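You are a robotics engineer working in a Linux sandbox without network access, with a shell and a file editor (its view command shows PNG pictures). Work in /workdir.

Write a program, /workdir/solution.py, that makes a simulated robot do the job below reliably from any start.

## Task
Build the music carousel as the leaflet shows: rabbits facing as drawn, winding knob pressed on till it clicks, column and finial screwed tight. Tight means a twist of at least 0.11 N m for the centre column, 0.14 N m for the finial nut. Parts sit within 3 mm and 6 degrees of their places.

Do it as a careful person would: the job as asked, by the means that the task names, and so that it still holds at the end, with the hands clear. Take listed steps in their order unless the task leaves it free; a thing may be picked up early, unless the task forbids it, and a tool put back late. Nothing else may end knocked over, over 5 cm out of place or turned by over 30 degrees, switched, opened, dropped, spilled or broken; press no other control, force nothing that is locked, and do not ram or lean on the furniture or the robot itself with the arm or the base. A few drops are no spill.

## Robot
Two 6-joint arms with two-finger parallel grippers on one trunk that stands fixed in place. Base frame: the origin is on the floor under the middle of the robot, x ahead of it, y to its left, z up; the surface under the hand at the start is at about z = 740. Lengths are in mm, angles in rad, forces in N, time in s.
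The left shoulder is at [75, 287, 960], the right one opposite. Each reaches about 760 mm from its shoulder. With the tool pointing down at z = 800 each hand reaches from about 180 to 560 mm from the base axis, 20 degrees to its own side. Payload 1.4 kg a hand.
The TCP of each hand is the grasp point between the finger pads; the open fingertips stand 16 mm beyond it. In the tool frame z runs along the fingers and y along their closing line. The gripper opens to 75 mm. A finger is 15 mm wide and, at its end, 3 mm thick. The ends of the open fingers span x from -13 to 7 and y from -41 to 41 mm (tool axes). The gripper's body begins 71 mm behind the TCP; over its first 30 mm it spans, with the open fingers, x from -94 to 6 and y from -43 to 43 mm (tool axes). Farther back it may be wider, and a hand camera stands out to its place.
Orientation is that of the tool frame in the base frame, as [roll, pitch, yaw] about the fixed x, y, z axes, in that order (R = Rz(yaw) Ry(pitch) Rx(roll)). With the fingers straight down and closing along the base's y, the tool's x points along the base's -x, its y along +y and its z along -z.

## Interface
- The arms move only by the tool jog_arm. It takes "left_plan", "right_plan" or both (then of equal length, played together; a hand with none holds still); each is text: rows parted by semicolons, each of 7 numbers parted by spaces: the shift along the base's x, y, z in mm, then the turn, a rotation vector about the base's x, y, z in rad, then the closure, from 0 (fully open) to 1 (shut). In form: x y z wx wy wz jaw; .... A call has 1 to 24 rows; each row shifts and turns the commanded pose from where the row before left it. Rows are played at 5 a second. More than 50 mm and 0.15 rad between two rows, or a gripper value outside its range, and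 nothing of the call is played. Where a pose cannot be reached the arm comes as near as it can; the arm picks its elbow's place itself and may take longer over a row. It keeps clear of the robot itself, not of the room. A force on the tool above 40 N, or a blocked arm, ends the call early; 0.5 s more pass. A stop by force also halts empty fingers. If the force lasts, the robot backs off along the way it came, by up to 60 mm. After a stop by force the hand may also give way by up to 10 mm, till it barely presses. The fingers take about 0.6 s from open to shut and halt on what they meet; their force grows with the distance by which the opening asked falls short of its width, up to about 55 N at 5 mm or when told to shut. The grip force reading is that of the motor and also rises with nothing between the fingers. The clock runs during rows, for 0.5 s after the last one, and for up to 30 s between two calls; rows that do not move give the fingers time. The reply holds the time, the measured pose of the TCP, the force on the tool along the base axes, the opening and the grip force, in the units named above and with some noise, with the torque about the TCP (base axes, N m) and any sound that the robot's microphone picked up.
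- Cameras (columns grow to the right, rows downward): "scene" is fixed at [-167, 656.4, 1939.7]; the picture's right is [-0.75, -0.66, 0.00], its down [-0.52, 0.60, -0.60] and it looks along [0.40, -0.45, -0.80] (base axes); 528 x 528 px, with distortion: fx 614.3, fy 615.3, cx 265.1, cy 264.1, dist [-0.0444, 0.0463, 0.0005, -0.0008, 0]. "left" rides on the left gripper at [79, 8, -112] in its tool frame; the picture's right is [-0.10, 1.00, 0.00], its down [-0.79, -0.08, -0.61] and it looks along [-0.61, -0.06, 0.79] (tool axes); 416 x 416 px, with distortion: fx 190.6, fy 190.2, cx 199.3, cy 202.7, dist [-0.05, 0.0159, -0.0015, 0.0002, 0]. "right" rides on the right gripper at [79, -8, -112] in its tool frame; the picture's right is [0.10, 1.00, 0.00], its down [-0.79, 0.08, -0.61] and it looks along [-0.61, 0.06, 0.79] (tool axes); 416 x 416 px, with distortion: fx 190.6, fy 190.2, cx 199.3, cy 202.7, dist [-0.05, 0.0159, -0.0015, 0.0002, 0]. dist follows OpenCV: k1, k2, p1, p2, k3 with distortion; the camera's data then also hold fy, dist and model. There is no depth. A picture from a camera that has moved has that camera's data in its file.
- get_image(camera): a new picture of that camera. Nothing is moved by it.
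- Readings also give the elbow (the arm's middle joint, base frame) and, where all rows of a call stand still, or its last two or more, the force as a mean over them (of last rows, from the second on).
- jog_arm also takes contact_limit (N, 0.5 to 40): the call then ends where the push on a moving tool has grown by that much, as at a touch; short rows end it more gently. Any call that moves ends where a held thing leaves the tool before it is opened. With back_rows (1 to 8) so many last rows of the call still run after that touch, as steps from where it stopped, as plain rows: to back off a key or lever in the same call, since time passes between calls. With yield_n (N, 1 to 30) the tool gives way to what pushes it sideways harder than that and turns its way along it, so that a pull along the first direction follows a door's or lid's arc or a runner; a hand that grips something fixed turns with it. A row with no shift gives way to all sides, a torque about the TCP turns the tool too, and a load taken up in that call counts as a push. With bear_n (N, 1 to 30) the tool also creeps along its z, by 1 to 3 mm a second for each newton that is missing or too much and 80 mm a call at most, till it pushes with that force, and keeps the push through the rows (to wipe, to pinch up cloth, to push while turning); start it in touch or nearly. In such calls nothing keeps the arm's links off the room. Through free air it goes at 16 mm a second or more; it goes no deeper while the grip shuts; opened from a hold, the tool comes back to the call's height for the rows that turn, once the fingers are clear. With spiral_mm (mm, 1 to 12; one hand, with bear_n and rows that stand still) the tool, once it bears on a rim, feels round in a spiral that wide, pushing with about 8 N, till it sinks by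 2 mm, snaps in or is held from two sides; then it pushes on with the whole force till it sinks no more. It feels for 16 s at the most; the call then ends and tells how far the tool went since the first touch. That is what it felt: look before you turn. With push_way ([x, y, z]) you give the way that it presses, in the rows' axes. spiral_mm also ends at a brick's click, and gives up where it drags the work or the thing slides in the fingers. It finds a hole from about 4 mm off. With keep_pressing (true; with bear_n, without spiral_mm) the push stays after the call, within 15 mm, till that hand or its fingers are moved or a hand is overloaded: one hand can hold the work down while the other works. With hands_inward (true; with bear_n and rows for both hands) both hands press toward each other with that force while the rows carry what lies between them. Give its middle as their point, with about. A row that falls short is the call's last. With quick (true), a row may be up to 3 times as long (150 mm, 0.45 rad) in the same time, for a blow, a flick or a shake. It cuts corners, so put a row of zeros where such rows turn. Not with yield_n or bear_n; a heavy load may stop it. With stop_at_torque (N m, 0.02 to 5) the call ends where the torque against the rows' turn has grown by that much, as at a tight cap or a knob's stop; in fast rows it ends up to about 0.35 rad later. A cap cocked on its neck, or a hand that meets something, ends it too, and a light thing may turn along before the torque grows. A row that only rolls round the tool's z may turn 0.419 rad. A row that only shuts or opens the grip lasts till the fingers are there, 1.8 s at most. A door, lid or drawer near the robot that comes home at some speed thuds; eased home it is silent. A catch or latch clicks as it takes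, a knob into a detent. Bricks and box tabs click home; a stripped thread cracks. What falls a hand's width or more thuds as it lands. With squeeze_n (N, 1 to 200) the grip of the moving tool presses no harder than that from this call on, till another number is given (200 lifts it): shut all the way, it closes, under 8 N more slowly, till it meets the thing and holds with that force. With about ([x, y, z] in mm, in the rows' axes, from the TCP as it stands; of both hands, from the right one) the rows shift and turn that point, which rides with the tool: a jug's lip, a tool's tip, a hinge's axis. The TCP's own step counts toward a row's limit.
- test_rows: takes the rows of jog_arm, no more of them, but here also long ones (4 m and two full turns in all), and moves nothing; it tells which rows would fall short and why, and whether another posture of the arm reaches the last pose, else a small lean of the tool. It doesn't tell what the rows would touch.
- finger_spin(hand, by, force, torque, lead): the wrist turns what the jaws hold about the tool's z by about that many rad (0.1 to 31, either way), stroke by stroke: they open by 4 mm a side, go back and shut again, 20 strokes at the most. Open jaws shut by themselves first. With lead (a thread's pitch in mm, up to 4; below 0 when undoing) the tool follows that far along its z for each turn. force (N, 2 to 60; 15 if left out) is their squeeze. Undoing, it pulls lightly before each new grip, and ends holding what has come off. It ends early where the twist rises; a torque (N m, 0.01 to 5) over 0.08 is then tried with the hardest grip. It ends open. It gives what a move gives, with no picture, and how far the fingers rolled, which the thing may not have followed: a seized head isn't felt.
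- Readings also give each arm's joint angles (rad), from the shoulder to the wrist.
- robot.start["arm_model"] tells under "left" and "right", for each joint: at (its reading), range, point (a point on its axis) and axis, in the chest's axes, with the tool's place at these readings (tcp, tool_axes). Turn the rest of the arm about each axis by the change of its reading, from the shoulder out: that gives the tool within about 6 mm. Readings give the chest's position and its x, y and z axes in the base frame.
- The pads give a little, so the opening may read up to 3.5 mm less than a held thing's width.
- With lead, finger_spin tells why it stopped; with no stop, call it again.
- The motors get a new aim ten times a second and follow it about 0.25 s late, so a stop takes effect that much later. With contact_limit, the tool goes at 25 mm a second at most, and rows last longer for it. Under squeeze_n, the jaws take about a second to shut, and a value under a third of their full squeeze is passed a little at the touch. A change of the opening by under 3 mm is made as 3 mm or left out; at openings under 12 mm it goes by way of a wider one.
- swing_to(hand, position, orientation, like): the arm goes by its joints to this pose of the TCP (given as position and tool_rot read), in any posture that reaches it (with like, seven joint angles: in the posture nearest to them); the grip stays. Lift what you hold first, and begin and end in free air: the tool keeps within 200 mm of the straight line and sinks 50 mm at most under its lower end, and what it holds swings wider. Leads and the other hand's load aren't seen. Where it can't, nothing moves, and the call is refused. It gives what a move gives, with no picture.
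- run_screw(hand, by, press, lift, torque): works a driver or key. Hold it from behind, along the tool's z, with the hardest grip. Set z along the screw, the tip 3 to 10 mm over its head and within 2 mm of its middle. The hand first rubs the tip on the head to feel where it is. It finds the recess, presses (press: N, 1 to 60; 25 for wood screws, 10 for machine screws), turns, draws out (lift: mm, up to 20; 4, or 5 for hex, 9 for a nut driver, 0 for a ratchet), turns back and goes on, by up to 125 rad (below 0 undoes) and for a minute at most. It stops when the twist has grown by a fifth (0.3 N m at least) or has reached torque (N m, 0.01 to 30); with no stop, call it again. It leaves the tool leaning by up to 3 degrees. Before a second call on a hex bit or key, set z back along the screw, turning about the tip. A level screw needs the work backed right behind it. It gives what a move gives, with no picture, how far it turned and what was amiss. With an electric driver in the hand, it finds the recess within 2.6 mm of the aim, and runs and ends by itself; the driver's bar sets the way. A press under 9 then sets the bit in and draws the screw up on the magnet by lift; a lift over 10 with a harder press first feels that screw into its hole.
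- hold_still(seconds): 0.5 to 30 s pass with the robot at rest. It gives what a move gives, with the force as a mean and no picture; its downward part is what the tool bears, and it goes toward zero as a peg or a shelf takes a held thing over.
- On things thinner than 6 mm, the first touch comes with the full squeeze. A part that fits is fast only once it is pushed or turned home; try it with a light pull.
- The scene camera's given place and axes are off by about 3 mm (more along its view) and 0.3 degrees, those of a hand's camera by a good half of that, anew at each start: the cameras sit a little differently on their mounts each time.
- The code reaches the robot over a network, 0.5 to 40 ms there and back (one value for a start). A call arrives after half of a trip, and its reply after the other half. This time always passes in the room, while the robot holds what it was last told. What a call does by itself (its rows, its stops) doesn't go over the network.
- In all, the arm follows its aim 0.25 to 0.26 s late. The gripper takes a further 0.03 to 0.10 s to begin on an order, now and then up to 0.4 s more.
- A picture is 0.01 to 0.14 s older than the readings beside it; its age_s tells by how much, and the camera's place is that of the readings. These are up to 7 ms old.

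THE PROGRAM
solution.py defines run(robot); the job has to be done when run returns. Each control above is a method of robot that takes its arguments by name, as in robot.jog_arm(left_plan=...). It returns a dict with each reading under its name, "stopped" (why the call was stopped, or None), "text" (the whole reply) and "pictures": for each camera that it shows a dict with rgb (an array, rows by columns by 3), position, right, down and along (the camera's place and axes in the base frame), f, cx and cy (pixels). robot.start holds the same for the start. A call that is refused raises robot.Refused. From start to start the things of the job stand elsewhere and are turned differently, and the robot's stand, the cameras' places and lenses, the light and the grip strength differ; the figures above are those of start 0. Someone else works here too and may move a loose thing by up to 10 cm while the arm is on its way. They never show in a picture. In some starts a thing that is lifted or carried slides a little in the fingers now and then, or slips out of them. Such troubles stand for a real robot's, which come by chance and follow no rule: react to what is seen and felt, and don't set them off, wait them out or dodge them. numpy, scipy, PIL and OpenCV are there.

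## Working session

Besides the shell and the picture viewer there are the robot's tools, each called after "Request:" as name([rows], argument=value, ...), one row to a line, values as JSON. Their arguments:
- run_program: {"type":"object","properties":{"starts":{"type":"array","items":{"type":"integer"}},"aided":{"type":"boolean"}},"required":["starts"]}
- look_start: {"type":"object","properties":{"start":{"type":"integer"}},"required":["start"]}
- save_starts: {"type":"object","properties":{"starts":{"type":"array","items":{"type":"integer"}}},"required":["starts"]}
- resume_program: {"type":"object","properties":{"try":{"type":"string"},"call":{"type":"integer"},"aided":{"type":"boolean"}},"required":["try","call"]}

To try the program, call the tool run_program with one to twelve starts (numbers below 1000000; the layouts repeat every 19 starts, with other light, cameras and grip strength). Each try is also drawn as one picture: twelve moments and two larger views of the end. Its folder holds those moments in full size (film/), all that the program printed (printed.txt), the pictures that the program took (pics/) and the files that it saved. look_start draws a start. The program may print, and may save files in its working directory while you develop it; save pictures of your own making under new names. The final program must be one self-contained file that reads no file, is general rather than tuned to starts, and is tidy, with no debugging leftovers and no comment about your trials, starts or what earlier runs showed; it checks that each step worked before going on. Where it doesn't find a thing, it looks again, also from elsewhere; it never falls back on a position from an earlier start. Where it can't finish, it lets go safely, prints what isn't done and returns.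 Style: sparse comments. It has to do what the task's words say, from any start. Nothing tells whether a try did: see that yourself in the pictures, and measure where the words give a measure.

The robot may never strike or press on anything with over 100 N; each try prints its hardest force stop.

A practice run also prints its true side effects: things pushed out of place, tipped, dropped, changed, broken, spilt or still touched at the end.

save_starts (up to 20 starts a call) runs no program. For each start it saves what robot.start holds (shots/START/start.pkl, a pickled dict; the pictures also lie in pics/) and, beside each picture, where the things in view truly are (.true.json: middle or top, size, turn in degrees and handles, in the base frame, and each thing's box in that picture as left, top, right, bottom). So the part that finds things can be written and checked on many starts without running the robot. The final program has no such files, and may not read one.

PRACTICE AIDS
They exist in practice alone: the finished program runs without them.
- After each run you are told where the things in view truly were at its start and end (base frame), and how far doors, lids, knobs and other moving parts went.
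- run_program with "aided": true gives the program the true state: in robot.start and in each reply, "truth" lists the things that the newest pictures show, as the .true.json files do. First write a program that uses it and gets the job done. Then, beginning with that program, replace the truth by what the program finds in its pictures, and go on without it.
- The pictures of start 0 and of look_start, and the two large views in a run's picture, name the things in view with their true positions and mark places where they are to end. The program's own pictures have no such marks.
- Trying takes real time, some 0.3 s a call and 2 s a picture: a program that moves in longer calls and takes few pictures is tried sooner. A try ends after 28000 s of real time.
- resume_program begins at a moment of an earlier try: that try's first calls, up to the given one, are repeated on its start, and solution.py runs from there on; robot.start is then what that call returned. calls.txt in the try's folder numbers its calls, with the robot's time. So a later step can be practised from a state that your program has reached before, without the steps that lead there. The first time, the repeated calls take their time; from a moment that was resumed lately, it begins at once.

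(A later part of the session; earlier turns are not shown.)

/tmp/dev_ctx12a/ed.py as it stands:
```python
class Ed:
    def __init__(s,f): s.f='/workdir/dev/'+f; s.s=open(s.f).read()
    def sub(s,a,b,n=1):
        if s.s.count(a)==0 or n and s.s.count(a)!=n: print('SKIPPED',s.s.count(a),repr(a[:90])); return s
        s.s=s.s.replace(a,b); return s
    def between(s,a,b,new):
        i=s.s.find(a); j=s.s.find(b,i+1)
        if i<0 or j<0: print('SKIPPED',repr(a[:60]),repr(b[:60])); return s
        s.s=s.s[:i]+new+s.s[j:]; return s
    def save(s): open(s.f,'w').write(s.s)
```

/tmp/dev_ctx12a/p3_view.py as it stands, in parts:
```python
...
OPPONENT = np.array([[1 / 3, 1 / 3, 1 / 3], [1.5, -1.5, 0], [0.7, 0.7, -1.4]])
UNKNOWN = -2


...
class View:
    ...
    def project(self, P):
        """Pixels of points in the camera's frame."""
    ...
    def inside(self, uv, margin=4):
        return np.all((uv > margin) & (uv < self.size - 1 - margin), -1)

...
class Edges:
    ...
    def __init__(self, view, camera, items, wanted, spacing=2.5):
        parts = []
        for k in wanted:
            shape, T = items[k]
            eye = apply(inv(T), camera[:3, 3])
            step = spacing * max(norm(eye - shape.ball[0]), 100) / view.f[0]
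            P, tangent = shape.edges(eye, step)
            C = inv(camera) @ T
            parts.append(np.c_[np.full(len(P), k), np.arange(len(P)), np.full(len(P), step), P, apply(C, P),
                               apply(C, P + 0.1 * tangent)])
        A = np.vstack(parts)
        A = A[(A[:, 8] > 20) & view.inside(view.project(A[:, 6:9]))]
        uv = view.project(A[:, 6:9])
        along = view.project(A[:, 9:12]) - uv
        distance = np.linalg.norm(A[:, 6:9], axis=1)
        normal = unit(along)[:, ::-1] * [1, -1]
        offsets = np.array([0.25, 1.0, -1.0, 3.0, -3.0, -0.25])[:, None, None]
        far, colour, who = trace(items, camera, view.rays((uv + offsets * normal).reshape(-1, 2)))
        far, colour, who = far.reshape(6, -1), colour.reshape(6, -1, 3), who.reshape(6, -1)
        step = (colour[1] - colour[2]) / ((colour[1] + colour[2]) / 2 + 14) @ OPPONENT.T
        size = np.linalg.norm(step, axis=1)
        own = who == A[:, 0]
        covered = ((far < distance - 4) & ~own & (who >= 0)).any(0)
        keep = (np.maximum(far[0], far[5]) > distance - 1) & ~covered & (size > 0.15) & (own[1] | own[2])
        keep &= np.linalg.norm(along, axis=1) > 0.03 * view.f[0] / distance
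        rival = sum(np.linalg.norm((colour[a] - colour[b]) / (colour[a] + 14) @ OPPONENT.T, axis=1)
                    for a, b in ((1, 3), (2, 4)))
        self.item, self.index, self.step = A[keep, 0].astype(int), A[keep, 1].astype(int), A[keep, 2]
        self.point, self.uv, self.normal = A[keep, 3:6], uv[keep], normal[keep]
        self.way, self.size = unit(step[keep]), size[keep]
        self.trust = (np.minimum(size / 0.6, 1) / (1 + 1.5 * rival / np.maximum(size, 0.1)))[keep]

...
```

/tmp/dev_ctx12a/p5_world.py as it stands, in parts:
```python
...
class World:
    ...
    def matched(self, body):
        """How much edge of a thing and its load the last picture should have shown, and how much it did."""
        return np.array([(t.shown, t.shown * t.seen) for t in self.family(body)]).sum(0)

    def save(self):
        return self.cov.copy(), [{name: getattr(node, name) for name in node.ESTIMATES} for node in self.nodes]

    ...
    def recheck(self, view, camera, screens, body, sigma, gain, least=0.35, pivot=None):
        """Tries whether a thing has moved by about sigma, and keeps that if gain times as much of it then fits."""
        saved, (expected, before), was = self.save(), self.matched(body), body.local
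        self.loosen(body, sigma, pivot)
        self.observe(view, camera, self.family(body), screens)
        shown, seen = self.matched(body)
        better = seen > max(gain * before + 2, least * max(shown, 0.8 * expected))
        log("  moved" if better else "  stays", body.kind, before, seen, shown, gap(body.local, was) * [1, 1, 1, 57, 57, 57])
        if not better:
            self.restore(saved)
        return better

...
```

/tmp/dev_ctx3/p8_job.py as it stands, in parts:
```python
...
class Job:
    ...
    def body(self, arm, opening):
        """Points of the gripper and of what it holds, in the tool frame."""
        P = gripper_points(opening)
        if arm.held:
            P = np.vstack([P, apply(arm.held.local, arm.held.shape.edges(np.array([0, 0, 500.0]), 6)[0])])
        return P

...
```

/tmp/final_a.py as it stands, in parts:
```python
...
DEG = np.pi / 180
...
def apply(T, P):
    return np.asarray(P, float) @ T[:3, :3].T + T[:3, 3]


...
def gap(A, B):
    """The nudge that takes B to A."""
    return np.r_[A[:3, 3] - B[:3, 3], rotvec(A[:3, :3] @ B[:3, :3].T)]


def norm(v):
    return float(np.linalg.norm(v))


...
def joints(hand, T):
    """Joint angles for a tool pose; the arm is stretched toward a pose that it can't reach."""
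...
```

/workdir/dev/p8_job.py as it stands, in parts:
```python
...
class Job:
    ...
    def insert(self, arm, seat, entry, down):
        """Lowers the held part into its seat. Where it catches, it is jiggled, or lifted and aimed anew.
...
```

```bash
cd /workdir && sed -n 420,830p dev/p8_job.py
```

```text
        self.look(way.arm)

    def carry(self, part, way, entry):
        _, arm, hold, _, seat = way
        log("way", part.kind, way.cost, arm.hand, *[np.r_[np.arcsin((T @ hold)[2, 0]) / -DEG, joints(arm.hand, T @ hold)].round(1)
                                                     for T in (part.pose(), seat.pose())])
        self.take(part, way)
        self.lift(arm)
        self.look(arm)
        log("held", part.seen, part.shown, gap(part.local, inv(hold)) * [1, 1, 1, 57, 57, 57], arm.opening)
        self.world.loosen(part, CREEP, PADS)
        self.unsettle(seat.parent)
        self.world.loosen(self.case, spread(0.5, yaw=0.3))
        self.hover(arm, seat, entry + 20)
        log("held", part.seen, part.shown, gap(part.local, inv(hold)) * [1, 1, 1, 57, 57, 57], arm.opening)

    def insert(self, arm, seat, entry, down):
        """Lowers the held part into its seat. Where it catches, it is jiggled, or lifted and aimed anew.
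        A pole isn't jiggled, as it swings in the fingers; after a touch it is viewed against its tray."""
        part, pole = arm.held, arm.held.kind == "pole"
        nose = (*HOLDS[part.kind][1], 0)
        level, arm.clicked = entry, False

        def goal(height, x=0.0, y=0.0, turn=0.0):
            heading = at(yaw=heading_of(arm.pose()))
            shift = at(*apply(heading, [x, y, height]))
            return shift @ seat.pose() @ at(*nose) @ at(yaw=turn * DEG) @ inv(at(*nose)) @ inv(part.local)

        def miss():
            return apply(part.pose(), nose) - apply(seat.pose(), nose)
        for tries, aim in enumerate(AIMS):
            point, deep = apply(part.local, nose), max(level - 10, -1.5)
            self.align(arm, lambda: goal(level + 4, *aim), point, 0.9)
            arm.line(goal(deep, *aim), 1.7, point)
            log("entered", miss(), "level", level)
            caught = miss()[2] > max(level - 4, down / 2)
            if caught and not pole:
                arm.touching, deep = True, max(miss()[2] - 6, -4)
                arm.follow([(arm.solve(goal(deep, 3 * np.cos(a), 3 * np.sin(a)), point), np.zeros(6))
                            for a in np.arange(12) * np.pi / 4] + [(arm.solve(goal(deep), point), np.zeros(6))])
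                arm.touching = False
                log("jiggled", miss())
            if deep > -1.5 and miss()[2] < level - 3.5:
                arm.line(goal(-1.5), 4, point, push=1)
            self.world.loosen(part, SWING if caught and pole else CREEP, PADS)
            self.unsettle(seat.parent)
            self.look(arm)
            log("down", miss(), part.seen, seat.parent and (gap(seat.parent.local, at())[3:] / DEG, round(float(seat.parent.seen), 2)))
            if miss()[2] < down + min(0.4 * tries, 1.2) and norm(miss()[:2]) < 4:
                return
            level = min(miss()[2] + 2, entry) if down < miss()[2] and norm(miss()[:2]) < 4 else entry
            self.world.loosen(part, SWING if pole else SLIDE / 4, PADS)
            self.unsettle(seat.parent)
            arm.line(above(arm.pose(), level + 4 - miss()[2]), 4, point)
            if pole and seat.parent.kind == "turntable":
                self.hover(arm, self.origins[part], 32)
            if part.kind in ("pole", "deck") and level > entry - 8:
                level = entry
                self.hover(arm, seat, entry + 20)
        raise Trouble(f"the {part.kind} doesn't go in")

    def press_home(self, arm):
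        T, point = arm.pose(), arm.held.local[:3, 3]
        arm.grip(0, 60)
        arm.touching = True
        for force in (9, 15, 21, 26, 30, 33):
            if not arm.clicked:
                arm.line(T, 2, point, push=force, rest=2)
                log("press", force, gap(arm.pose(), T)[:3], arm.force())
        arm.relax()

    def straighten(self, arm, table):
        """Turns the turntable back square with the case, by the pole that is held in it."""
        turn = yaw_of(table.local)
        if abs(turn) > 2.5 * DEG:
            pivot, arm.touching = at(*table.pose()[:3, 3]), True
            arm.line(pivot @ at(yaw=-turn) @ inv(pivot) @ arm.pose(), 1.5)
            self.world.put(table, table.parent, at(*table.local[:3, 3], turn / 3), spread(0.3, 0.3, 1, 2.5))
            self.look(arm)
            log("straightened", turn / DEG, yaw_of(table.local) / DEG)

    def leave(self, arm, seat, down):
        """Lets go, and checks that the part has stayed in its seat."""
        part, local = arm.held, upright(seat.local)
        self.release(arm, seat.parent, local, spread(0.5, down / 2, 1.5, 2.5))
        arm.line(above(arm.pose(), 45), 9)
        self.unsettle(seat.parent)
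        view = self.look(arm)
        if part.seen < 0.5:
            log("aside", part.seen, part.shown, Comparison(view, arm, part).presence(part.pose()))
            self.travel(arm, self.beside(arm, part))
            view = self.look(arm)
        if part.seen < 0.5:
            self.world.recheck(view, arm.camera, arm.gripper, part, spread(2.5, 4, 6, 8), 1.5, 0.5)
        off = gap(part.local, local)
        log("placed", part.kind, off * [1, 1, 1, 57, 57, 57], part.seen, part.shown, Comparison(view, arm, part).presence(part.pose()))
        if not shows(view, arm, part):
            raise Trouble(f"the {part.kind} has left its seat")
        ray = unit(part.pose()[:3, 3] - arm.camera.pose()[:3, 3]) @ seat.parent.pose()[:3, :3]
        if off[2] > down + 0.5 or norm(np.cross(off[:3], ray)) > 3.5 or lean(part.local) > 7 * DEG:
            raise Trouble(f"the {part.kind} isn't down in its seat")
        if part.kind == "turntable" and abs(off[5]) > 4 * DEG:
            raise Trouble("the turntable is turned")
        self.world.put(part, seat.parent, local, spread(0.5, 0.4, 1.5 if part.kind == "pole" else 0.5, 2.5))
        self.world.observe(view, arm.camera, [part], arm.gripper)

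    def mount(self, part, parent, local):
        entry, down = ENTRIES[part.kind]
        seats = turned(parent, local, 30 if part.kind in FREE_TURNING else 360)
        if lies(part.pose()) and part.kind not in ("knob", "finial"):
            self.stand_up(part)
        way = self.plan(part, seats, entry + 20)
        if part.kind == "deck":
            self.rehearse(way, entry + 20)
        self.carry(part, way, entry)
        self.insert(way.arm, way.seat, entry, down)
        if part.kind == "knob":
            self.press_home(way.arm)
        if part.kind == "pole":
            self.straighten(way.arm, parent)
        self.leave(way.arm, way.seat, down)
        if part.kind == "knob" and not way.arm.clicked:
            raise Trouble("the knob hasn't clicked")

    def screw_on(self, part, parent, local):
        now = inv(parent.pose()) @ part.pose()
        off = now[:3, 3] - local[:3, 3]
        if norm(off[:2]) < 2.5 and -9 < off[2] < 2.5 and lean(now) < 7 * DEG:
            self.world.put(part, parent, above(local, off[2]), spread(0.5, 1, 0.5))
        else:
            self.mount(part, parent, local)
        self.tighten(part)

    def tighten(self, part):
        """Turns a part clockwise, stroke by stroke, till the fingers slip on it at more than the twist asked for."""
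        width, floor = HOLDS[part.kind][0], {"column": 50, "finial": 3.5}[part.kind]
        arm = self.nearest(part.pose()[:3, 3])
        self.ready(arm, part.pose()[:3, 3])
        heading = np.arctan2(*(part.pose()[:3, 3] - base_of(arm))[1::-1])
        squeeze, idle = 30, None

        def grasp(turn, height=0.0):
            return pose(tool_axes(heading - turn, 0), apply(part.pose(), [0, 0, floor + TIP + height]))

        def stroke(a, b, push=0.0):
            load = np.array([0, 0, -push, 0, 0, 0])
            turns = np.linspace(a, b, int(abs(b - a) / 0.143) + 2)[1:]
            return [(reach(arm.hand, grasp(turn), PADS), load) for turn in turns]
        arm.jaw = 1 - (width + 14) / 75
        self.travel(arm, grasp(-1.65, 45))
        for count in range(20):
            self.align(arm, lambda: grasp(-1.65), PADS, 1.3, 2)
            arm.grip(0, squeeze)
            log("stroke", count, arm.opening, part.local[:3, 3], part.seen)
            if abs(arm.opening - width + 1) > 3:
                raise Trouble(f"the {part.kind} isn't between the fingers")
            arm.touching, turn = True, -1.65
            while turn < 1.3:
                free = arm.follow(stroke(turn, 1.6, 1), 1, stop_at_torque=0.17)
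                turn = wrap(heading - heading_of(arm.pose()))
                log("turned", turn, free, arm.reply[arm.hand + "_moment"], (arm.pose() - grasp(turn))[:3, 3])
                if idle is None:
                    idle = np.clip(arm.twist(), 0.03, 0.08)
                    log("idle", idle)
                if free and arm.reply[arm.hand + "_moment"][2] < idle + 0.08:
                    break
                for _ in range(4):
                    arm.follow(stroke(turn, turn + 0.05) + stroke(turn + 0.05, turn + 0.1))
                    turn, twist = turn + 0.1, arm.twist()
                    log("twist", twist, squeeze, arm.reply[arm.hand + "_grasp_force"])
                    if twist > idle + 0.02 + 1.15 * TIGHT[part.kind]:
                        arm.relax()
                        arm.grip(width + 14)
                        arm.line(above(arm.pose(), 45), 9)
                        self.world.loosen(self.case, spread(2, yaw=3))
                        self.look(arm)
                        log("tight", part.local[:3, 3], part.seen)
                        return
                    if twist < idle + 0.05:
                        break
                    squeeze += 9
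                    arm.grip(0, squeeze)
            arm.relax()
            arm.grip(width + 14)
            self.world.loosen(part, spread(0.1, 0.7, 0.3))
            arm.follow(stroke(turn, -1.65))
        raise Trouble(f"the {part.kind} doesn't come tight")

    # -------- putting things right

    def free_spots(self, part):
        """The free pieces of the trays, the handiest first."""
        disc = np.array([(u * np.cos(a), u * np.sin(a), 12) for a in np.arange(16) * np.pi / 8
                         for u in np.linspace(5, part.shape.ball[1] + 8, 5)])
        spots = [(tray, at(x, y, 5)) for tray in self.bodies[1:] for x in range(-100, 101, 25)
                 for y in range(-90, 91, 30)]

        def effort(tray, spot):
            places = (tray.pose() @ spot)[:3, 3], part.pose()[:3, 3]
            return min(sum(norm((place - base_of(arm))[:2]) for place in places) for arm in self.arms)
        found = []
        for tray, spot in sorted(spots, key=lambda s: effort(*s)):
            if (all(other is not tray or norm(U - spot) > 60 for other, U in found) and len(found) < 5
                    and self.world.clearance(apply(tray.pose() @ spot, disc), [part]) > 5):
                found.append((tray, spot))
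        return found

    def stands(self, part):
        """Where a part can be stood upright: in an empty cup, or on a free piece of a tray. For a rabbit the
        gripper may have to reach below it, which it can at the deck's edge."""
        spots = [(tray, at(x, y, 5)) for tray in self.bodies[1:] for kind, x, y in LAYOUT[tray.kind]
                 if kind == part.kind and self.world.clearance(apply(tray.pose(), [[x, y, 25]]), [part]) > 3]
        if part.kind not in ("tree", "pole"):
            spots = self.free_spots(part)
        if part.kind == "rabbit":
            spots += [(self.parts["deck"][0], at(x, y, 14)) for x, y in DECK_EDGE]
        return [seat for base, spot in spots for seat in turned(base, spot, 30)]

    def stand_up(self, part):
        stands = self.stands(part)
        if part.kind == "pole":
            ends = [part.pose(), part.pose() @ pose(rot([np.pi, 0, 0]), 2 * part.shape.ball[0])]
            T = min(ends, key=lambda T: self.choose(part, T, stands, 30).cost)
            self.world.rest(part, T, spread(1, 1, 1, 2))
        self.put_by(part, self.plan(part, stands, 30))

    def plan(self, part, seats, rise):
        """The way to carry a part to one of the seats. Where that helps, the part is first put down turned."""
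        direct = self.choose(part, part.pose(), seats, rise)
        best, T = Way(direct.cost - 4), pose(flat(part.pose()[:3, :3]), np.zeros(3))
        T[:3, 3] = -np.r_[apply(T, part.shape.ball[0])[:2], apply(T, part.shape.outline)[:, 2].min()]
        for tray, spot in self.free_spots(part) if direct.cost > 14 else ():
            for stand in turned(tray, spot, 30):
                stand.local = stand.local @ T
                first = self.choose(part, part.pose(), [stand], 30)
                if first.cost < best.cost:
                    total = first.cost + self.choose(part, stand.pose(), seats, rise).cost
                    best = first._replace(cost=total) if total < best.cost else best
            if best.cost < 18:
                break
        if best.arm:
            self.put_by(part, best)
            direct = self.choose(part, part.pose(), seats, rise)
        if not direct.arm:
            raise Trouble(f"there is no way to carry the {part.kind}")
        return direct

    def put_by(self, part, way):
        """Puts a part down on the way. A place where that fails is shunned from then on."""
        self.carry(part, way, 12)
        self.shunned.append(way.seat.pose()[:3, 3])
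        self.insert(way.arm, way.seat, 13, 5)
        self.shunned.pop()
        self.set_free(way.arm, way.seat)
        way.arm.line(above(way.arm.pose(), 45), 9)
        if not self.sighted(part, [part.pose()]):
            raise Trouble(f"the {part.kind} hasn't stayed where it was put")

    def set_free(self, arm, seat):
        self.release(arm, seat.parent, seat.local, spread(2, 0.5, 1, 4))

    def back_off(self, arm):
        """Lifts a hand away. What it still holds goes back to where it came from."""
        arm.touching = False
        if arm.held is self.case:
            self.set_down_case(arm)
        elif arm.held:
            arm.line(above(arm.pose(), 15), 5)
            origin = self.origins[arm.held]
            self.hover(arm, origin, 32)
            try:
                self.insert(arm, origin, 13, 5)
            finally:
                if arm.held:
                    self.set_free(arm, origin)
        elif arm.jaw == 1:
            arm.grip(arm.opening + 10)
        if self.world.clearance(apply(arm.pose(), gripper_points(arm.opening))) < 30:
            arm.line(above(arm.pose(), 50), 9)

    def sighted(self, part, guesses):
        """Views the place of the first guess from three sides, and tells whether the part was found there."""
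        was, (middle, radius), comparisons = part.pose(), part.shape.ball, []
        spot = apply(guesses[0], middle)
        arm = self.nearest(spot)
        self.world.put(part, None, guesses[0], np.zeros(6))
        self.ready(arm, spot)
        self.open_wide(arm)
        for turn in (0.85, 0, -0.85):
            self.travel(arm, self.viewpoint(arm, spot, turn, 0, spot[2] + 35 + max(0.9 * radius, 25)))
            comparisons.append(Comparison(self.look(arm, part), arm, part))
        guesses = guesses + [T for c in comparisons for T in c.guesses(guesses[:1])]
        T = identify(self.world, part, comparisons, [T for T in guesses if norm(apply(T, middle) - spot) < 45])
        log("sighted", part.kind, T is not None and (apply(T, middle), lean(T) / DEG))
        if T is None:
            self.world.put(part, None, was, np.zeros(6))
        else:
            self.world.rest(part, T, spread(1, 1, 1, 2))
        return T is not None

    def seek(self, part):
        """Looks for a part: where it was last and where it came from, then farther and farther off."""
        places = [part.pose(), self.origins.get(part, part).pose()]
        ys = [body.pose()[1, 3] for body in self.bodies]
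        left, right = max(ys) + 190, min(ys) - 190
        near = [T[:3, 3] for T in places]
        far = [np.array([x, y, TABLE]) for x in (290, 430, 560) for y in np.arange(right + 60, left - 30, 150)]
        far.sort(key=lambda spot: sum(norm(spot - place) for place in near))
        self.world.put(part, None, at(), np.zeros(6))
        middle, refuted = part.shape.ball[0], []
        for turn, spot in [(turn, spot) for turn in (0, 0.7) for spot in near] + [(0, spot) for spot in far]:
            arm = self.nearest(spot)
            for _ in range(3 if abs(spot[1]) < self.ends[arm.hand] - 100 else 0):
                self.ready(arm, spot)
                self.open_wide(arm)
                self.travel(arm, self.viewpoint(arm, spot, turn, 0, 900))
                view = self.look(arm)
                guesses = [T for T in Comparison(view, arm, part).guesses(places)
                           if right < T[1, 3] < left and all(norm(apply(T, middle) - p) > 25 for p in refuted)]
                log("guesses", [(apply(T, middle).round(), round(lean(T) / DEG)) for T in guesses[:3]])
                if not guesses:
                    break
                if self.sighted(part, guesses):
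                    return
                refuted.append(apply(guesses[0], middle))
        self.world.put(part, None, places[0], np.zeros(6))
        raise Trouble(f"the {part.kind} can't be found")

    def undone(self, case):
        """Views the carousel from three sides, and gives the steps of the figures that are no longer on it."""
        spot, found = case.pose()[:3, 3], {}
        arm = self.nearest(spot)
        self.ready(arm, spot)
        self.open_wide(arm)
        for turn in (0.85, 0, -0.85):
            self.travel(arm, self.viewpoint(arm, spot, turn, 0, 910))
            view = self.look(arm)
            for part in self.parts["tree"] + self.parts["rabbit"] + self.parts["pole"]:
                if part.shown > 12:
                    found[part] = found.get(part) or shows(view, arm, part)
            log("inspect", [(p.kind[0], round(p.shown), round(float(p.seen), 2), bool(found.get(p, 1))) for p in found])
        return [step for step in self.steps() if not found.get(step[1], True)]

    def recover(self, part):
        """Frees the hands, and finds the case, the trays and the part anew."""
        for arm in self.arms:
            self.back_off(arm)
        view = self.overview()
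        for body in self.bodies:
            self.world.observe(view, self.scene, self.world.family(body))
            shown, seen = self.world.matched(body)
            log("check", body.kind, shown, seen)
            if seen < 0.4 * shown + 10:
                self.find(body, view, [])
        if part is not self.case:
            self.seek(part)

    def attempt(self, step, part, *place):
        for tries in range(8):
            try:
                if tries:
                    self.recover(part)
                return step(part, *place)
            except Trouble as trouble:
                log("TROUBLE", trouble)
                if tries == 7:
                    raise

    def withdraw(self):
        """Puts back what a hand holds, or else lets go of it where it is, and takes the hands away."""
        for arm in self.lowest_first():
            for move in (self.back_off, self.let_go, self.park):
                try:
                    move(arm)
                except (Trouble, self.robot.Refused) as trouble:
                    print(f"While the hands were being freed, {trouble}.")

    def let_go(self, arm):
        if arm.held:
            room = self.world.clearance(apply(arm.held.pose(), arm.held.shape.outline), [arm.held])
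            arm.line(above(arm.pose(), -max(room - 3, 0)), 4)
            self.release(arm, None, arm.held.pose(), np.zeros(6))
            arm.line(above(arm.pose(), 50), 9)

    def steps(self):
        P = self.parts
        case, deck, table, canopy = self.case, P["deck"][0], P["turntable"][0], P["canopy"][0]
        yield self.draw_case, case
        yield self.mount, P["movement"][0], case, at(*SHAFT, 8)
        yield self.mount, P["large gear"][0], case, at(*SPINDLE, 26)
        yield self.mount, P["small gear"][0], case, at(*PIN, 26)
        yield self.mount, deck, case, at(0, 0, 38)
        for tree, place in zip(P["tree"], TREES):
            yield self.mount, tree, deck, at(*place, 11)
        yield self.mount, P["knob"][0], deck, at(*SHAFT, 14)
        yield self.mount, table, deck, at(*SPINDLE, 22)
        yield self.screw_on, P["column"][0], deck, at(*SPINDLE, 44)
        for rabbit, saddle in zip(P["rabbit"], SADDLES):
            yield self.mount, rabbit, table, saddle @ pose(rot([4 * DEG, 0, 0]), [0, 0, 6])
        for pole, socket in zip(P["pole"], SOCKETS):
            yield self.mount, pole, table, socket @ at(z=6)
        yield self.mount, canopy, deck, at(*SPINDLE, 92)
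        yield self.screw_on, P["finial"][0], canopy, at(z=41.5)
```

```bash
cd /workdir && cat dev/p7_arm.py
```

```text
# ---------------------------------------------------------------- arms

FRICTION = np.array([1.5, 5, 3.5, 2, 2.3, 2]) / 1000
# The true joint angles differ from the readings by a fixed part, a wandering part, flex under weight, backlash,
# and parts that grow with the first three joints' angles and near full stretch.
FIXED, WANDER = np.array([20, 20, 20, 35, 35, 35]) / 1000, np.array([2, 2, 2, 4, 4, 4]) / 1000
FLEX, BACKLASH = np.array([0, 1, 1, 4, 4, 0]) / 1000, np.array([1.5, 0.3, 0.3, 1, 1.5, 1.5]) / 1000
POSTURE = np.repeat([10, 10, 10, 20], 6) / 1000
PLAY = 0.0025
PADS = (0, 0, 10)


class Trouble(Exception):
    pass


class Arm:
    """An arm with its camera. Poses are true ones: the readings, corrected by what the pictures have shown."""
    ESTIMATES = ("errors",)

    def __init__(self, robot, world, hand):
        self.robot, self.world, self.hand, side = robot, world, hand, SIDE[hand]
        self.errors = np.r_[np.zeros(18), PLAY, np.zeros(29)]
        world.enrol(self, np.r_[FIXED, WANDER, FLEX, BACKLASH, POSTURE])
        self.play, self.lead, self.travelled = np.zeros((3, 6))
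        self.q, self.held, self.imprint, self.width, self.jaw = None, None, None, 0.0, 0.0
        self.touching = self.clicked = False
        self.fingers = [Thing("finger", self, at(), finger_shape(s, s != side)) for s in (-1, 1)]
        self.gripper = self.fingers + [Thing("palm", self, at(), palm_shape(side))]
        self.read(robot.start)
        self.command = forward(hand, self.q)
        self.mount = inv(self.command) @ View(robot.start["pictures"][hand]).given
        self.camera = world.enrol(Thing("camera", self, self.mount), spread(1.4, 1.4, 0.2, 0.2))

    def terms(self, q, play):
        posture = np.r_[q[:3] - (0.3 * SIDE[self.hand], 0.7, 1.5), max(1.3 - q[2], 0) ** 2]
        return np.hstack([np.eye(6), np.eye(6), np.diag(weight_torques(self.hand, q)), -np.diag(play),
                          np.kron(posture, np.eye(6))])

    def reading_at(self, goal, play):
        """What the joints will read when they truly stand at goal."""
        q = goal
        for _ in range(2):
            q = goal - self.terms(q, play) @ self.errors
        return q

    def angles(self):
        return self.q + self.basis @ self.errors

    def pose(self):
        return forward(self.hand, self.angles())

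    def shift(self, d):
        self.errors = self.errors + d

    def twists(self, size):
        M = np.zeros((6, size))
        M[:, self.index] = jacobian(self.hand, self.angles(), np.zeros(3)) @ self.basis
        return M

    def played(self, play, step):
        return np.clip(play + step / PLAY, -1, 1)

    def note(self, q):
        if self.q is not None:
            self.play = self.played(self.play, q - self.q)
            self.travelled = self.travelled + np.abs(q - self.q)
        self.q, self.basis = q, self.terms(q, self.play)

    def read(self, reply):
        self.reply, self.opening = reply, reply[self.hand + "_opening"]
        R = Rotation.from_euler("xyz", reply[self.hand + "_tool_rot"]).as_matrix()
        self.note(joints(self.hand, pose(R, reply[self.hand + "_position"])))
        for finger, side in zip(self.fingers, (-1, 1)):
            finger.local = at(0, side * self.opening / 2)
        self.clicked |= any(line.startswith("heard") and ("snap" in line or "click" in line)
                            for line in reply["text"].splitlines())

    def look(self, calibrate=False, ignored=None):
        view = View(self.robot.get_image(camera=self.hand)["pictures"][self.hand])
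        self.note(joints(self.hand, view.given @ inv(self.mount)))
        keep = np.ones(len(self.errors))
        keep[6:12] = np.exp(-norm(self.travelled) / 1.5 - 0.004)
        self.world.evolve(self, keep, np.resize(WANDER, len(keep)) * np.sqrt(1 - keep ** 2))
        self.errors, self.travelled = self.errors * keep, np.zeros(6)
        if self.held:
            down = unit(-self.pose()[2, :3] * [1, 0, 1])
            slide = self.imprint.slide(view, down @ self.mount[:3, :3])
            if slide:
                log("SLID", self.held.kind, slide)
                self.held.shift(np.r_[slide * down, 0, 0, 0])
                self.world.loosen(self.held, spread(0.2, 0.6, 0.5), PADS)
        if calibrate:
            self.world.observe(view, self.camera, self.gripper, self.gripper)
        self.world.observe(view, self.camera, [t for t in self.world.things if t is not ignored], self.gripper)
        return view

    def trim(self, excess):
        """Learns by how much the joints trail their command, unless the tool is held up by something."""
        miss = jacobian(self.hand, self.q)[:3] @ excess
        share = 0.1 if -unit(miss) @ self.force() > 3 else 1 if norm(miss) > 2 else 0.6
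        self.command = forward(self.hand, joints(self.hand, self.command) - share * excess)

    def follow(self, path, rest=1, **options):
        """Plays a row for each set of true joint angles, leading each joint by its friction and by the load."""
        rows, before, play = [], self.q, self.play
        lag = joints(self.hand, self.command) - self.lead - before
        excess = lag - np.clip(lag, -FRICTION, FRICTION)
        if path and not self.touching:
            self.trim(excess)
        lag -= excess
        for goal, load in path:
            moving = self.reading_at(goal, play) - before
            play = self.played(play, moving * (1 + 3 * (np.abs(moving) > 0.001)))
            q = self.reading_at(goal, play)
            lag, before = np.clip(lag + 2 * (q - before), -FRICTION, FRICTION), q
            self.lead = jacobian(self.hand, q).T @ load / STIFFNESS
            d = gap(forward(self.hand, np.clip(q + lag + self.lead, LOW - 0.07, HIGH + 0.07)), self.command)
            pieces = int(max(norm(d[:3]) / 49, norm(d[3:]) / 0.147)) + 1
            for _ in range(pieces):
                rows.append(np.r_[np.round(d[:3] / pieces, 1), np.round(d[3:] / pieces, 3)])
                self.command = nudged(self.command, rows[-1])
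        return self.play_rows(rows + [np.zeros(6)] * rest, **options)

    def play_rows(self, rows, **options):
        """Whether the rows were played to their end, and not stopped by the twist."""
        cause = ""
        for i in range(0, len(rows), 24):
            plan = ";".join(" ".join(f"{v:.3f}" for v in (*row, self.jaw)) for row in rows[i:i + 24])
            self.read(self.robot.jog_arm(**{self.hand + "_plan": plan}, **options))
            cause = self.reply["stopped"] or "out of reach" * ("out of reach" in self.reply["text"])
            if cause:
                self.command, self.lead = forward(self.hand, self.q), np.zeros(6)
                break
        if self.held and (self.opening < self.width / 2 or "left the tool" in cause):
            part, self.held = self.held, None
            self.world.put(part, None, part.pose(), np.zeros(6))
            raise Trouble(f"the {part.kind} has slipped out")
        if cause and "torque" not in cause:
            raise Trouble(f"the {self.hand} arm was stopped: {cause}")
        return not cause

    def solve(self, T, point):
        """Joint angles for T. A small step sideways is left to the wrist, as the first joint has backlash."""
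        q, first = reach(self.hand, T, point), self.angles()[0]
        if abs(q[0] - first) < 0.004:
            J = jacobian(self.hand, q, apply(T, point)) * np.array([1, 1, 1, 8, 8, 8])[:, None]
            q += np.r_[1, -np.linalg.lstsq(J[:, 1:], J[:, 0], rcond=None)[0]] * (first - q[0])
        return q

    def straight(self, start, T, pace, point=PADS, push=0.0):
        """A straight path at about pace mm a row, which ends pushing down with a force."""
        d = gap(T, start)
        count = int(max(norm(d[:3]), norm(d[3:]) * 250) / pace) + 1
        load = np.r_[0, 0, -push, np.cross(T[:3, :3] @ point, [0, 0, -push])]
        return [(self.solve(nudged(start, d * u), point), load * u) for u in np.arange(1, count + 1) / count]

    def arc(self, a, b):
        """A path between two sets of joint angles that starts and ends gently."""
        d = gap(forward(self.hand, b), forward(self.hand, a))
        count = int(max(norm(d[:3]) / 28, np.abs(b - a).max() / 0.085, norm(d[3:]) / 0.085)) + 2
        return [(a + (b - a) * u, np.zeros(6)) for u in (1 - np.cos(np.pi * np.arange(1, count + 1) / count)) / 2]

    def line(self, T, pace=12.0, point=PADS, push=0.0, rest=1):
        self.follow(self.straight(self.pose(), T, pace, point, push), rest)

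    def relax(self):
        self.touching = False
        self.line(self.pose())

    def grip(self, opening, squeeze=25):
        self.jaw = float(np.clip(1 - opening / 75, 0, 1))
        self.follow([], 2, squeeze_n=squeeze)

    def force(self):
        return np.array(self.reply[self.hand + "_contact_force"])

    def twist(self):
        """The mean torque about the vertical that the resting tool bears."""
        readings = []
        for _ in range(3):
            self.read(self.robot.hold_still(seconds=0.5))
            readings.append(self.reply[self.hand + "_moment"][2])
        return np.mean(readings)
```

```bash
cd /workdir && cp -r dev /tmp/dev_ctx13a && grep -n "\.step\b\|\.index\b" dev/p[0-9]_*.py | grep -v "node.index\|thing.index\|self.index" ; python - <<'E'
import sys
sys.path.insert(0,'dev')
from ed import Ed
e=Ed('p3_view.py')
e.sub("UNKNOWN = -2\n","")
e.sub("""            parts.append(np.c_[np.full(len(P), k), np.arange(len(P)), np.full(len(P), step), P, apply(C, P),
                               apply(C, P + 0.1 * tangent)])
        A = np.vstack(parts)
        A = A[(A[:, 8] > 20) & view.inside(view.project(A[:, 6:9]))]
        uv = view.project(A[:, 6:9])
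        along = view.project(A[:, 9:12]) - uv
        distance = np.linalg.norm(A[:, 6:9], axis=1)
""","""            parts.append(np.c_[np.full(len(P), k), P, apply(C, P), apply(C, P + 0.1 * tangent)])
        A = np.vstack(parts)
        A = A[(A[:, 6] > 20) & view.inside(view.project(A[:, 4:7]))]
        uv = view.project(A[:, 4:7])
        along = view.project(A[:, 7:10]) - uv
        distance = np.linalg.norm(A[:, 4:7], axis=1)
""")
e.sub("""        self.item, self.index, self.step = A[keep, 0].astype(int), A[keep, 1].astype(int), A[keep, 2]
        self.point, self.uv, self.normal = A[keep, 3:6], uv[keep], normal[keep]
""","""        self.item, self.point, self.uv, self.normal = A[keep, 0].astype(int), A[keep, 1:4], uv[keep], normal[keep]
""")
e.save()
e=Ed('p5_world.py')
e.sub("saved, (expected, before), was = self.save(), self.matched(body), body.local","saved, (expected, before) = self.save(), self.matched(body)")
e.sub("gap(body.local, was)","gap(body.local, saved[1][self.nodes.index(body)]['local'])")
e.save()
e=Ed('p8_job.py')
e.sub("        _, arm, hold, _, seat = way\n        log(\"way\", part.kind, way.cost, arm.hand, *[np.r_[np.arcsin((T @ hold)[2, 0]) / -DEG, joints(arm.hand, T @ hold)]","        arm, seat = way.arm, way.seat\n        log(\"way\", part.kind, way.cost, arm.hand, *[np.r_[np.arcsin((T @ way.hold)[2, 0]) / -DEG, joints(arm.hand, T @ way.hold)]")
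e.save()
E
sed -i 's/log("held", part.seen, part.shown, gap(part.local, inv(hold))/log("held", part.seen, part.shown, gap(part.local, inv(way.hold))/; s/for count in range(20):/for _ in range(20):/; s/log("stroke", count, /log("stroke", /' dev/p8_job.py
grep -n "e\.index\|e\.step\|edges\.index\|Edges(" dev/p[0-9]_*.py; cat dev/p6_find.py
```

```text
dev/p5_world.py:88:        e = Edges(view, eye, items, [things.index(t) for t in wanted])
dev/p6_find.py:216:        inner = cv2.erode((who == things.index(part)).reshape(uv.shape[:2]).astype(np.uint8), np.ones((3, 3)))
dev/p5_world.py:45:        node.index = len(self.cov) + np.arange(len(sigma))
dev/p5_world.py:76:        self.cov[node.index] *= keep[:, None]
dev/p5_world.py:77:        self.cov[:, node.index] *= keep
dev/p5_world.py:78:        self.cov[node.index, node.index] += np.square(sigma)
dev/p5_world.py:82:            if d[node.index].any():
dev/p5_world.py:83:                node.shift(d[node.index])
dev/p5_world.py:88:        e = Edges(view, eye, items, [things.index(t) for t in wanted])


# ---------------------------------------------------------------- finding things

CELL = 4.0
GRID = np.stack(np.meshgrid(np.arange(100, 860, CELL), np.arange(-1050, 1050, CELL), indexing="ij"), -1)

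# How a part may come to lean or lie when it has fallen.
TIPS = dict.fromkeys(("movement", "tree", "knob", "column", "pole", "finial"), [(0.4, 0), (np.pi / 2, 0)])
TIPS.update(dict.fromkeys(("large gear", "small gear", "turntable", "canopy"), [(0.3, 0), (0.2, 0.2)]))
TIPS["deck"] = [(0.26, 0), (-0.26, 0), (0, 0.22), (0, -0.22)]
TIPS["rabbit"] = [(0.4, 0), (1.65, 0), (-1.65, 0), (0, 1.8), (0, -1.8)]


def tints(rgb):
    """Log red and log blue against green, and log brightness."""
    c = np.log(np.asarray(rgb, np.float32) + 6)
    return np.stack([c[..., 0] - c[..., 1], c[..., 2] - c[..., 1], c.mean(-1)], -1)


def materials(t):
    """How much each pixel looks like the table, a tray, the deck and the case."""
    kinds = ((PINE, (0.07, 0.1, 0.5)), (BLUE, (0.1, 0.13, 0.7)), (GREEN, (0.15, 0.2, 0.6)),
             (np.multiply(WALNUT, 0.8), (0.13, 0.2, 0.5)))
    return [np.exp(-0.5 * (((t - tints(c)) / width) ** 2).sum(-1) ** 2 / 4).astype(np.float32) for c, width in kinds]


def table_map(view, camera, height):
    """The materials that a picture shows over the grid, at a height above the table."""
    P = apply(inv(camera), np.dstack([GRID, np.full(GRID.shape[:2], TABLE + height)]))
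    uv = view.project(P)
    shown = view.inside(uv, 1) & (P[..., 2] > 0.6 * np.hypot(P[..., 0], P[..., 1]))
    t = tints(sample(view.rgb, uv))
    wood = shown & (GRID[..., 0] > 210) & (t[..., 0] - t[..., 1] > 0.33) & (t[..., 2] > np.median(t[shown, 2]) - 0.3)
    if wood.sum() < 200:
        return np.zeros((4, *shown.shape), np.float32)
    return np.array(materials(t - np.median(t[wood], 0) + tints(PINE))) * shown


def table_ends(cameras):
    """How far to each side the table is seen to reach. Beyond that there may be a wall."""
    shown = np.max([table_map(view, camera, 0).sum(0) for view, camera in cameras], 0)
    near = (GRID[:, 0, 0] > 220) & (GRID[:, 0, 0] < 560)
    ys = np.r_[0, GRID[0, :, 1][(shown[near] > 0.8).mean(0) > 0.3]]
    return {"left": ys.max(), "right": -ys.min()}


def locate(family, cameras):
    """The pose at which the case or a tray, with its load, best fits the pictures."""
    items = [(t.shape, at(z=TABLE) @ inv(family[0].pose()) @ t.pose()) for t in family]
    kinds = [t.kind for t in family]
    height, half = (8, 60) if kinds[0] != "case" else (45 if "deck" in kinds else 20, 34)
    maps = np.mean([table_map(view, camera, height) for view, camera in cameras], 0)
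    u = np.arange(-half, half + 1) * CELL
    X, Y = np.meshgrid(u, u, indexing="ij")
    rays = unit(np.c_[X.ravel(), Y.ravel(), np.full(X.size, -5000.0)])
    _, colour, who = trace(items, at(z=TABLE + 5000), rays)
    body = (who >= 0).reshape(X.shape).astype(np.uint8)
    near = cv2.dilate(body, np.ones((9, 9))) > 0
    drawn = np.array(materials(tints(colour).reshape(*X.shape, 3))) * near
    stencils = (2 * drawn - drawn.sum(0)).astype(np.float32)
    best = (-np.inf, None)
    for yaw in np.arange(-140, -39, 3.0):
        turn = cv2.getRotationMatrix2D((half, half), yaw, 1)
        fit = sum(cv2.matchTemplate(m, cv2.warpAffine(s, turn, X.shape), cv2.TM_CCORR) for m, s in zip(maps, stencils))
        i, j = np.unravel_index(fit.argmax(), fit.shape)
        if fit[i, j] > best[0]:
            best = fit[i, j], at(*GRID[i + half, j + half], TABLE, yaw * DEG)
    return best[1]


class Comparison:
    """A hand camera's picture held against how the known things would look without one of them."""
    WIDTH = np.array([0.14, 0.2, 0.5])
    SHADOW = np.array([0.6, 0.57, 0.53])

    def __init__(self, view, arm, part):
        self.view, self.camera, self.kind, self.shape = view, arm.camera.pose(), part.kind, part.shape
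        self.eye, *self.screens = (Thing(t.kind, None, t.pose(), t.shape) for t in (arm.camera, *arm.gripper))
        things = [thing for thing in arm.world.things if thing is not part] + self.screens
        self.uv = np.stack(np.meshgrid(*(np.arange(1, n - 1, 1.5) for n in view.size)), -1)
        self.rays = view.rays(self.uv.reshape(-1, 2))
        self.far, self.behind, who = trace([(t.shape, t.pose()) for t in things], self.camera, self.rays)
        self.hits = apply(self.camera, self.rays * self.far[:, None])
        on_table = (self.hits[:, 0] > 205) & ((self.hits[:, 0] < 660) | (who >= 0))
        plain = np.array([t.kind not in ("canopy", "finger", "palm") for t in things] + [True])[who]
        self.valid = (self.far < 500) & on_table & plain
        rgb = sample(view.rgb, self.uv).reshape(-1, 3) + 1
        self.glare = rgb[:, :2].min(1) > 240
        if self.valid.any():
            rgb *= np.median((self.behind / rgb)[self.valid], 0)
        for k in np.nonzero(np.bincount(who[self.valid] + 1) > 800)[0] - 1:
            self.behind[who == k] *= np.median((rgb / self.behind)[self.valid & (who == k)], 0)
        self.tints = tints(rgb)
        self.unlike = self.distance(self.behind)

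    def distance(self, colour, pixels=slice(None)):
        """How unlike a colour the pixels are, whether that is lit or lies in a shadow."""
        lit, dark = (np.linalg.norm((self.tints[pixels] - tints(colour * light)) / self.WIDTH, axis=1)
                     for light in (1, self.SHADOW))
        return np.minimum(lit, dark + 0.2)

    def evidence(self, T):
        """From -1 to 1 for each pixel that the part would cover at T: whether it looks like the part."""
        middle, radius = self.shape.ball
        o = apply(inv(self.camera) @ T, middle)
        i = np.nonzero(o @ o - (self.rays @ o) ** 2 < radius ** 2)[0]
        far, colour, who = trace([(self.shape, T)], self.camera, self.rays[i])
        shown = (who == 0) & (far < self.far[i]) & ~self.glare[i]
        i, colour = i[shown], colour[shown]
        like = np.minimum(self.distance(colour, i), self.distance(0.75 * colour + 0.25 * self.behind[i], i))
        return np.clip(np.minimum(self.unlike[i], 3) - like, -1, self.valid[i])

    def presence(self, T):
        evidence = self.evidence(T)
        return evidence.mean() if len(evidence) > 8 else 0.0

    def mask(self):
        """The pixels that have one of the part's colours and that nothing known explains."""
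        colours = {tuple(c[6:]) for c in self.shape.cones} | {tuple(c) for _, c in self.shape.hulls}
        like = np.min([self.distance(share * 0.85 * np.array(c) + (1 - share) * self.behind)
                       for c in colours for share in (1, 0.75)], 0)
        behind = self.behind.reshape(*self.uv.shape[:2], 3)
        unlike = np.min([self.distance(np.roll(behind, (i, j), (0, 1)).reshape(-1, 3))
                         for i in (-1, 0, 1) for j in (-1, 0, 1)], 0)
        mask = self.valid & (like < 2) & (unlike > like + 0.5)
        return cv2.morphologyEx(mask.reshape(behind.shape[:2]).astype(np.uint8), cv2.MORPH_OPEN, np.ones((2, 2)))

    def patches(self):
        """For each patch of the mask: the ray to it, the height behind it and its area."""
        count, labels = cv2.connectedComponents(cv2.dilate(self.mask(), np.ones((3, 3))))
        for k in range(1, count):
            i = np.nonzero(labels.ravel() == k)[0]
            area = ((1.5 * self.far[i] / self.view.f[0]) ** 2 * self.rays[i, 2] ** 3).sum()
            yield self.camera[:3, :3] @ unit(self.rays[i].mean(0)), np.percentile(self.hits[i, 2], 40), area

    def resting(self, ray, floor, heading, tip):
        """The poses, with the part tipped over by a turn, in which it best explains a patch."""
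        eye, (middle, radius) = self.camera[:3, 3], self.shape.ball
        guesses = []
        for yaw in np.arange(0, 360, 15) * DEG:
            R = rot([0, 0, heading + yaw]) @ rot([*tip, 0])
            centre = eye + ray * (floor - ((self.shape.outline - middle) @ R[2]).min() - eye[2]) / ray[2]
            T = pose(R, centre - R @ middle)
            guesses.append((self.evidence(T).sum() if yaw or any(tip) else np.inf, T))
        ways = np.diag([radius, radius, 0, 0, 0, 1])[[0, 1, 5]]
        return [polished([self], T, middle, ways, (0.3, 0.15, 0.15, 0.07, 0.04))
                for _, T in sorted(guesses, key=lambda g: -g[0])[:2 if 0 < norm(tip) < 1 else 3]]

    def guesses(self, places):
        """Where the picture may show the part, the likeliest first: near one of the places, or on a patch."""
        ways = np.diag([15, 15, 0, 1, 1, 0])[[0, 1, 3, 4]]
        found = [polished([self], T, np.zeros(3), ways, (0.15, 0.1, 0.05, 0.03)) for T in places]
        for ray, floor, _ in sorted(self.patches(), key=lambda patch: -patch[2])[:3]:
            for tip in [(0, 0)] + TIPS[self.kind]:
                found += self.resting(ray, floor, yaw_of(places[0]), tip)
        return sorted((T for T in found if merit([self], T) > 8 and self.presence(T) > 0.25),
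                      key=lambda T: -merit([self], T))


def merit(comparisons, T):
    return sum(comparison.evidence(T).sum() for comparison in comparisons)


def polished(comparisons, T, pivot, ways, steps):
    """T, nudged about a pivot along the ways for as long as that fits the pictures better."""
    best = merit(comparisons, T)
    for step, way in product(steps, ways):
        centre = at(*apply(T, pivot))
        for sign in (-1, 1):
            U = centre @ nudged(at(), sign * step * way) @ inv(centre) @ T
            if (fit := merit(comparisons, U)) > best:
                best, T = fit, U
                break
    return T


def alike(A, B, middle, within):
    """Whether two poses put a part in about the same place, pointing the same way."""
    return norm(apply(A, middle) - apply(B, middle)) < within and norm(gap(A, B)[3:]) < within / 20


def identify(world, part, comparisons, guesses):
    """Of the guesses, the pose that fits several pictures best, or None if the pictures don't bear it out."""
    (middle, radius), tried, results = part.shape.ball, [], []
    for T in sorted(guesses, key=lambda T: -merit(comparisons, T)):
        if any(alike(T, U, middle, 10) for U in tried) or sum(lies(U) == lies(T) for U in tried) > 2 + 3 * lies(T):
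            continue
        tried.append(T)
        T = polished(comparisons, T, middle, np.diag([radius, radius, radius, 1, 1, 1]), (0.15, 0.1, 0.1, 0.05, 0.05))
        for width in (1, 0.5):
            world.rest(part, T, width * spread(2.5, 2.5, 4, 5))
            fits = []
            for c in comparisons:
                world.observe(c.view, c.eye, [part], c.screens)
                fits.append((part.shown, part.seen))
            T = part.pose()
        scores = [min(seen, 0.7) + c.presence(T) for c, (shown, seen) in zip(comparisons, fits) if shown > 4]
        worth = merit(comparisons, T) + sum(3 * shown * (seen - 0.4) for shown, seen in fits)
        log("  guess", apply(T, middle).round(), round(lean(T) / DEG), round(yaw_of(T) / DEG), merit(comparisons, T), worth, np.array(scores), np.array(fits)[:, 1])
        sunk = apply(T, part.shape.outline)[:, 2].min() < TABLE - 5
        if len(scores) > 1 and sorted(scores)[-2] > 0.5 and np.mean(scores) > 0.58 and not sunk:
            results.append((worth * (1 if lies(T) else 1.1 + 0.08 * np.cos(gap(T, guesses[0])[5])), T))
    return max(results, key=lambda result: result[0], default=(0, None))[1]


class Imprint:
    """How a held part looks from the hand's camera, which stays the same unless the part slides."""
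    SLIDES = np.r_[0, np.arange(-5, 14.1, 0.5)]

    def __init__(self, view, camera, things, part):
        corners = np.clip(view.project(apply(inv(camera) @ part.pose(), part.shape.outline)), 8, view.size - 8)
        uv = np.stack(np.meshgrid(*map(np.arange, np.floor(corners.min(0)), corners.max(0) + 1)), -1)
        rays = view.rays(uv.reshape(-1, 2))
        far, _, who = trace([(t.shape, t.pose()) for t in things], camera, rays)
        inner = cv2.erode((who == things.index(part)).reshape(uv.shape[:2]).astype(np.uint8), np.ones((3, 3)))
        self.points = (rays * far[:, None])[inner.ravel() > 0]
        self.marks = self.texture(view, self.points)

    @staticmethod
    def texture(view, points):
        t = tints(view.rgb)
        t -= cv2.GaussianBlur(t, (1, 0), 0, sigmaY=2.5)
        return np.tanh(sample(t, view.project(points)) / (0.07, 0.125, 0.225))

    def slide(self, view, way):
        """How far the part has slid along a way, in the camera's axes, since the last picture."""
        found = self.texture(view, self.points + self.SLIDES[:, None, None] * way)
        sizes = np.sqrt((found ** 2).sum((1, 2)) * (self.marks ** 2).sum()) + 1e-6
        misfit = 1.03 - (found * self.marks).sum((1, 2)) / sizes
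        slide = self.SLIDES[misfit.argmin()]
        if abs(slide) < 1.5 or misfit[0] < 1.4 * misfit.min():
            return 0.0
        self.points = self.points + slide * way
        return slide
```

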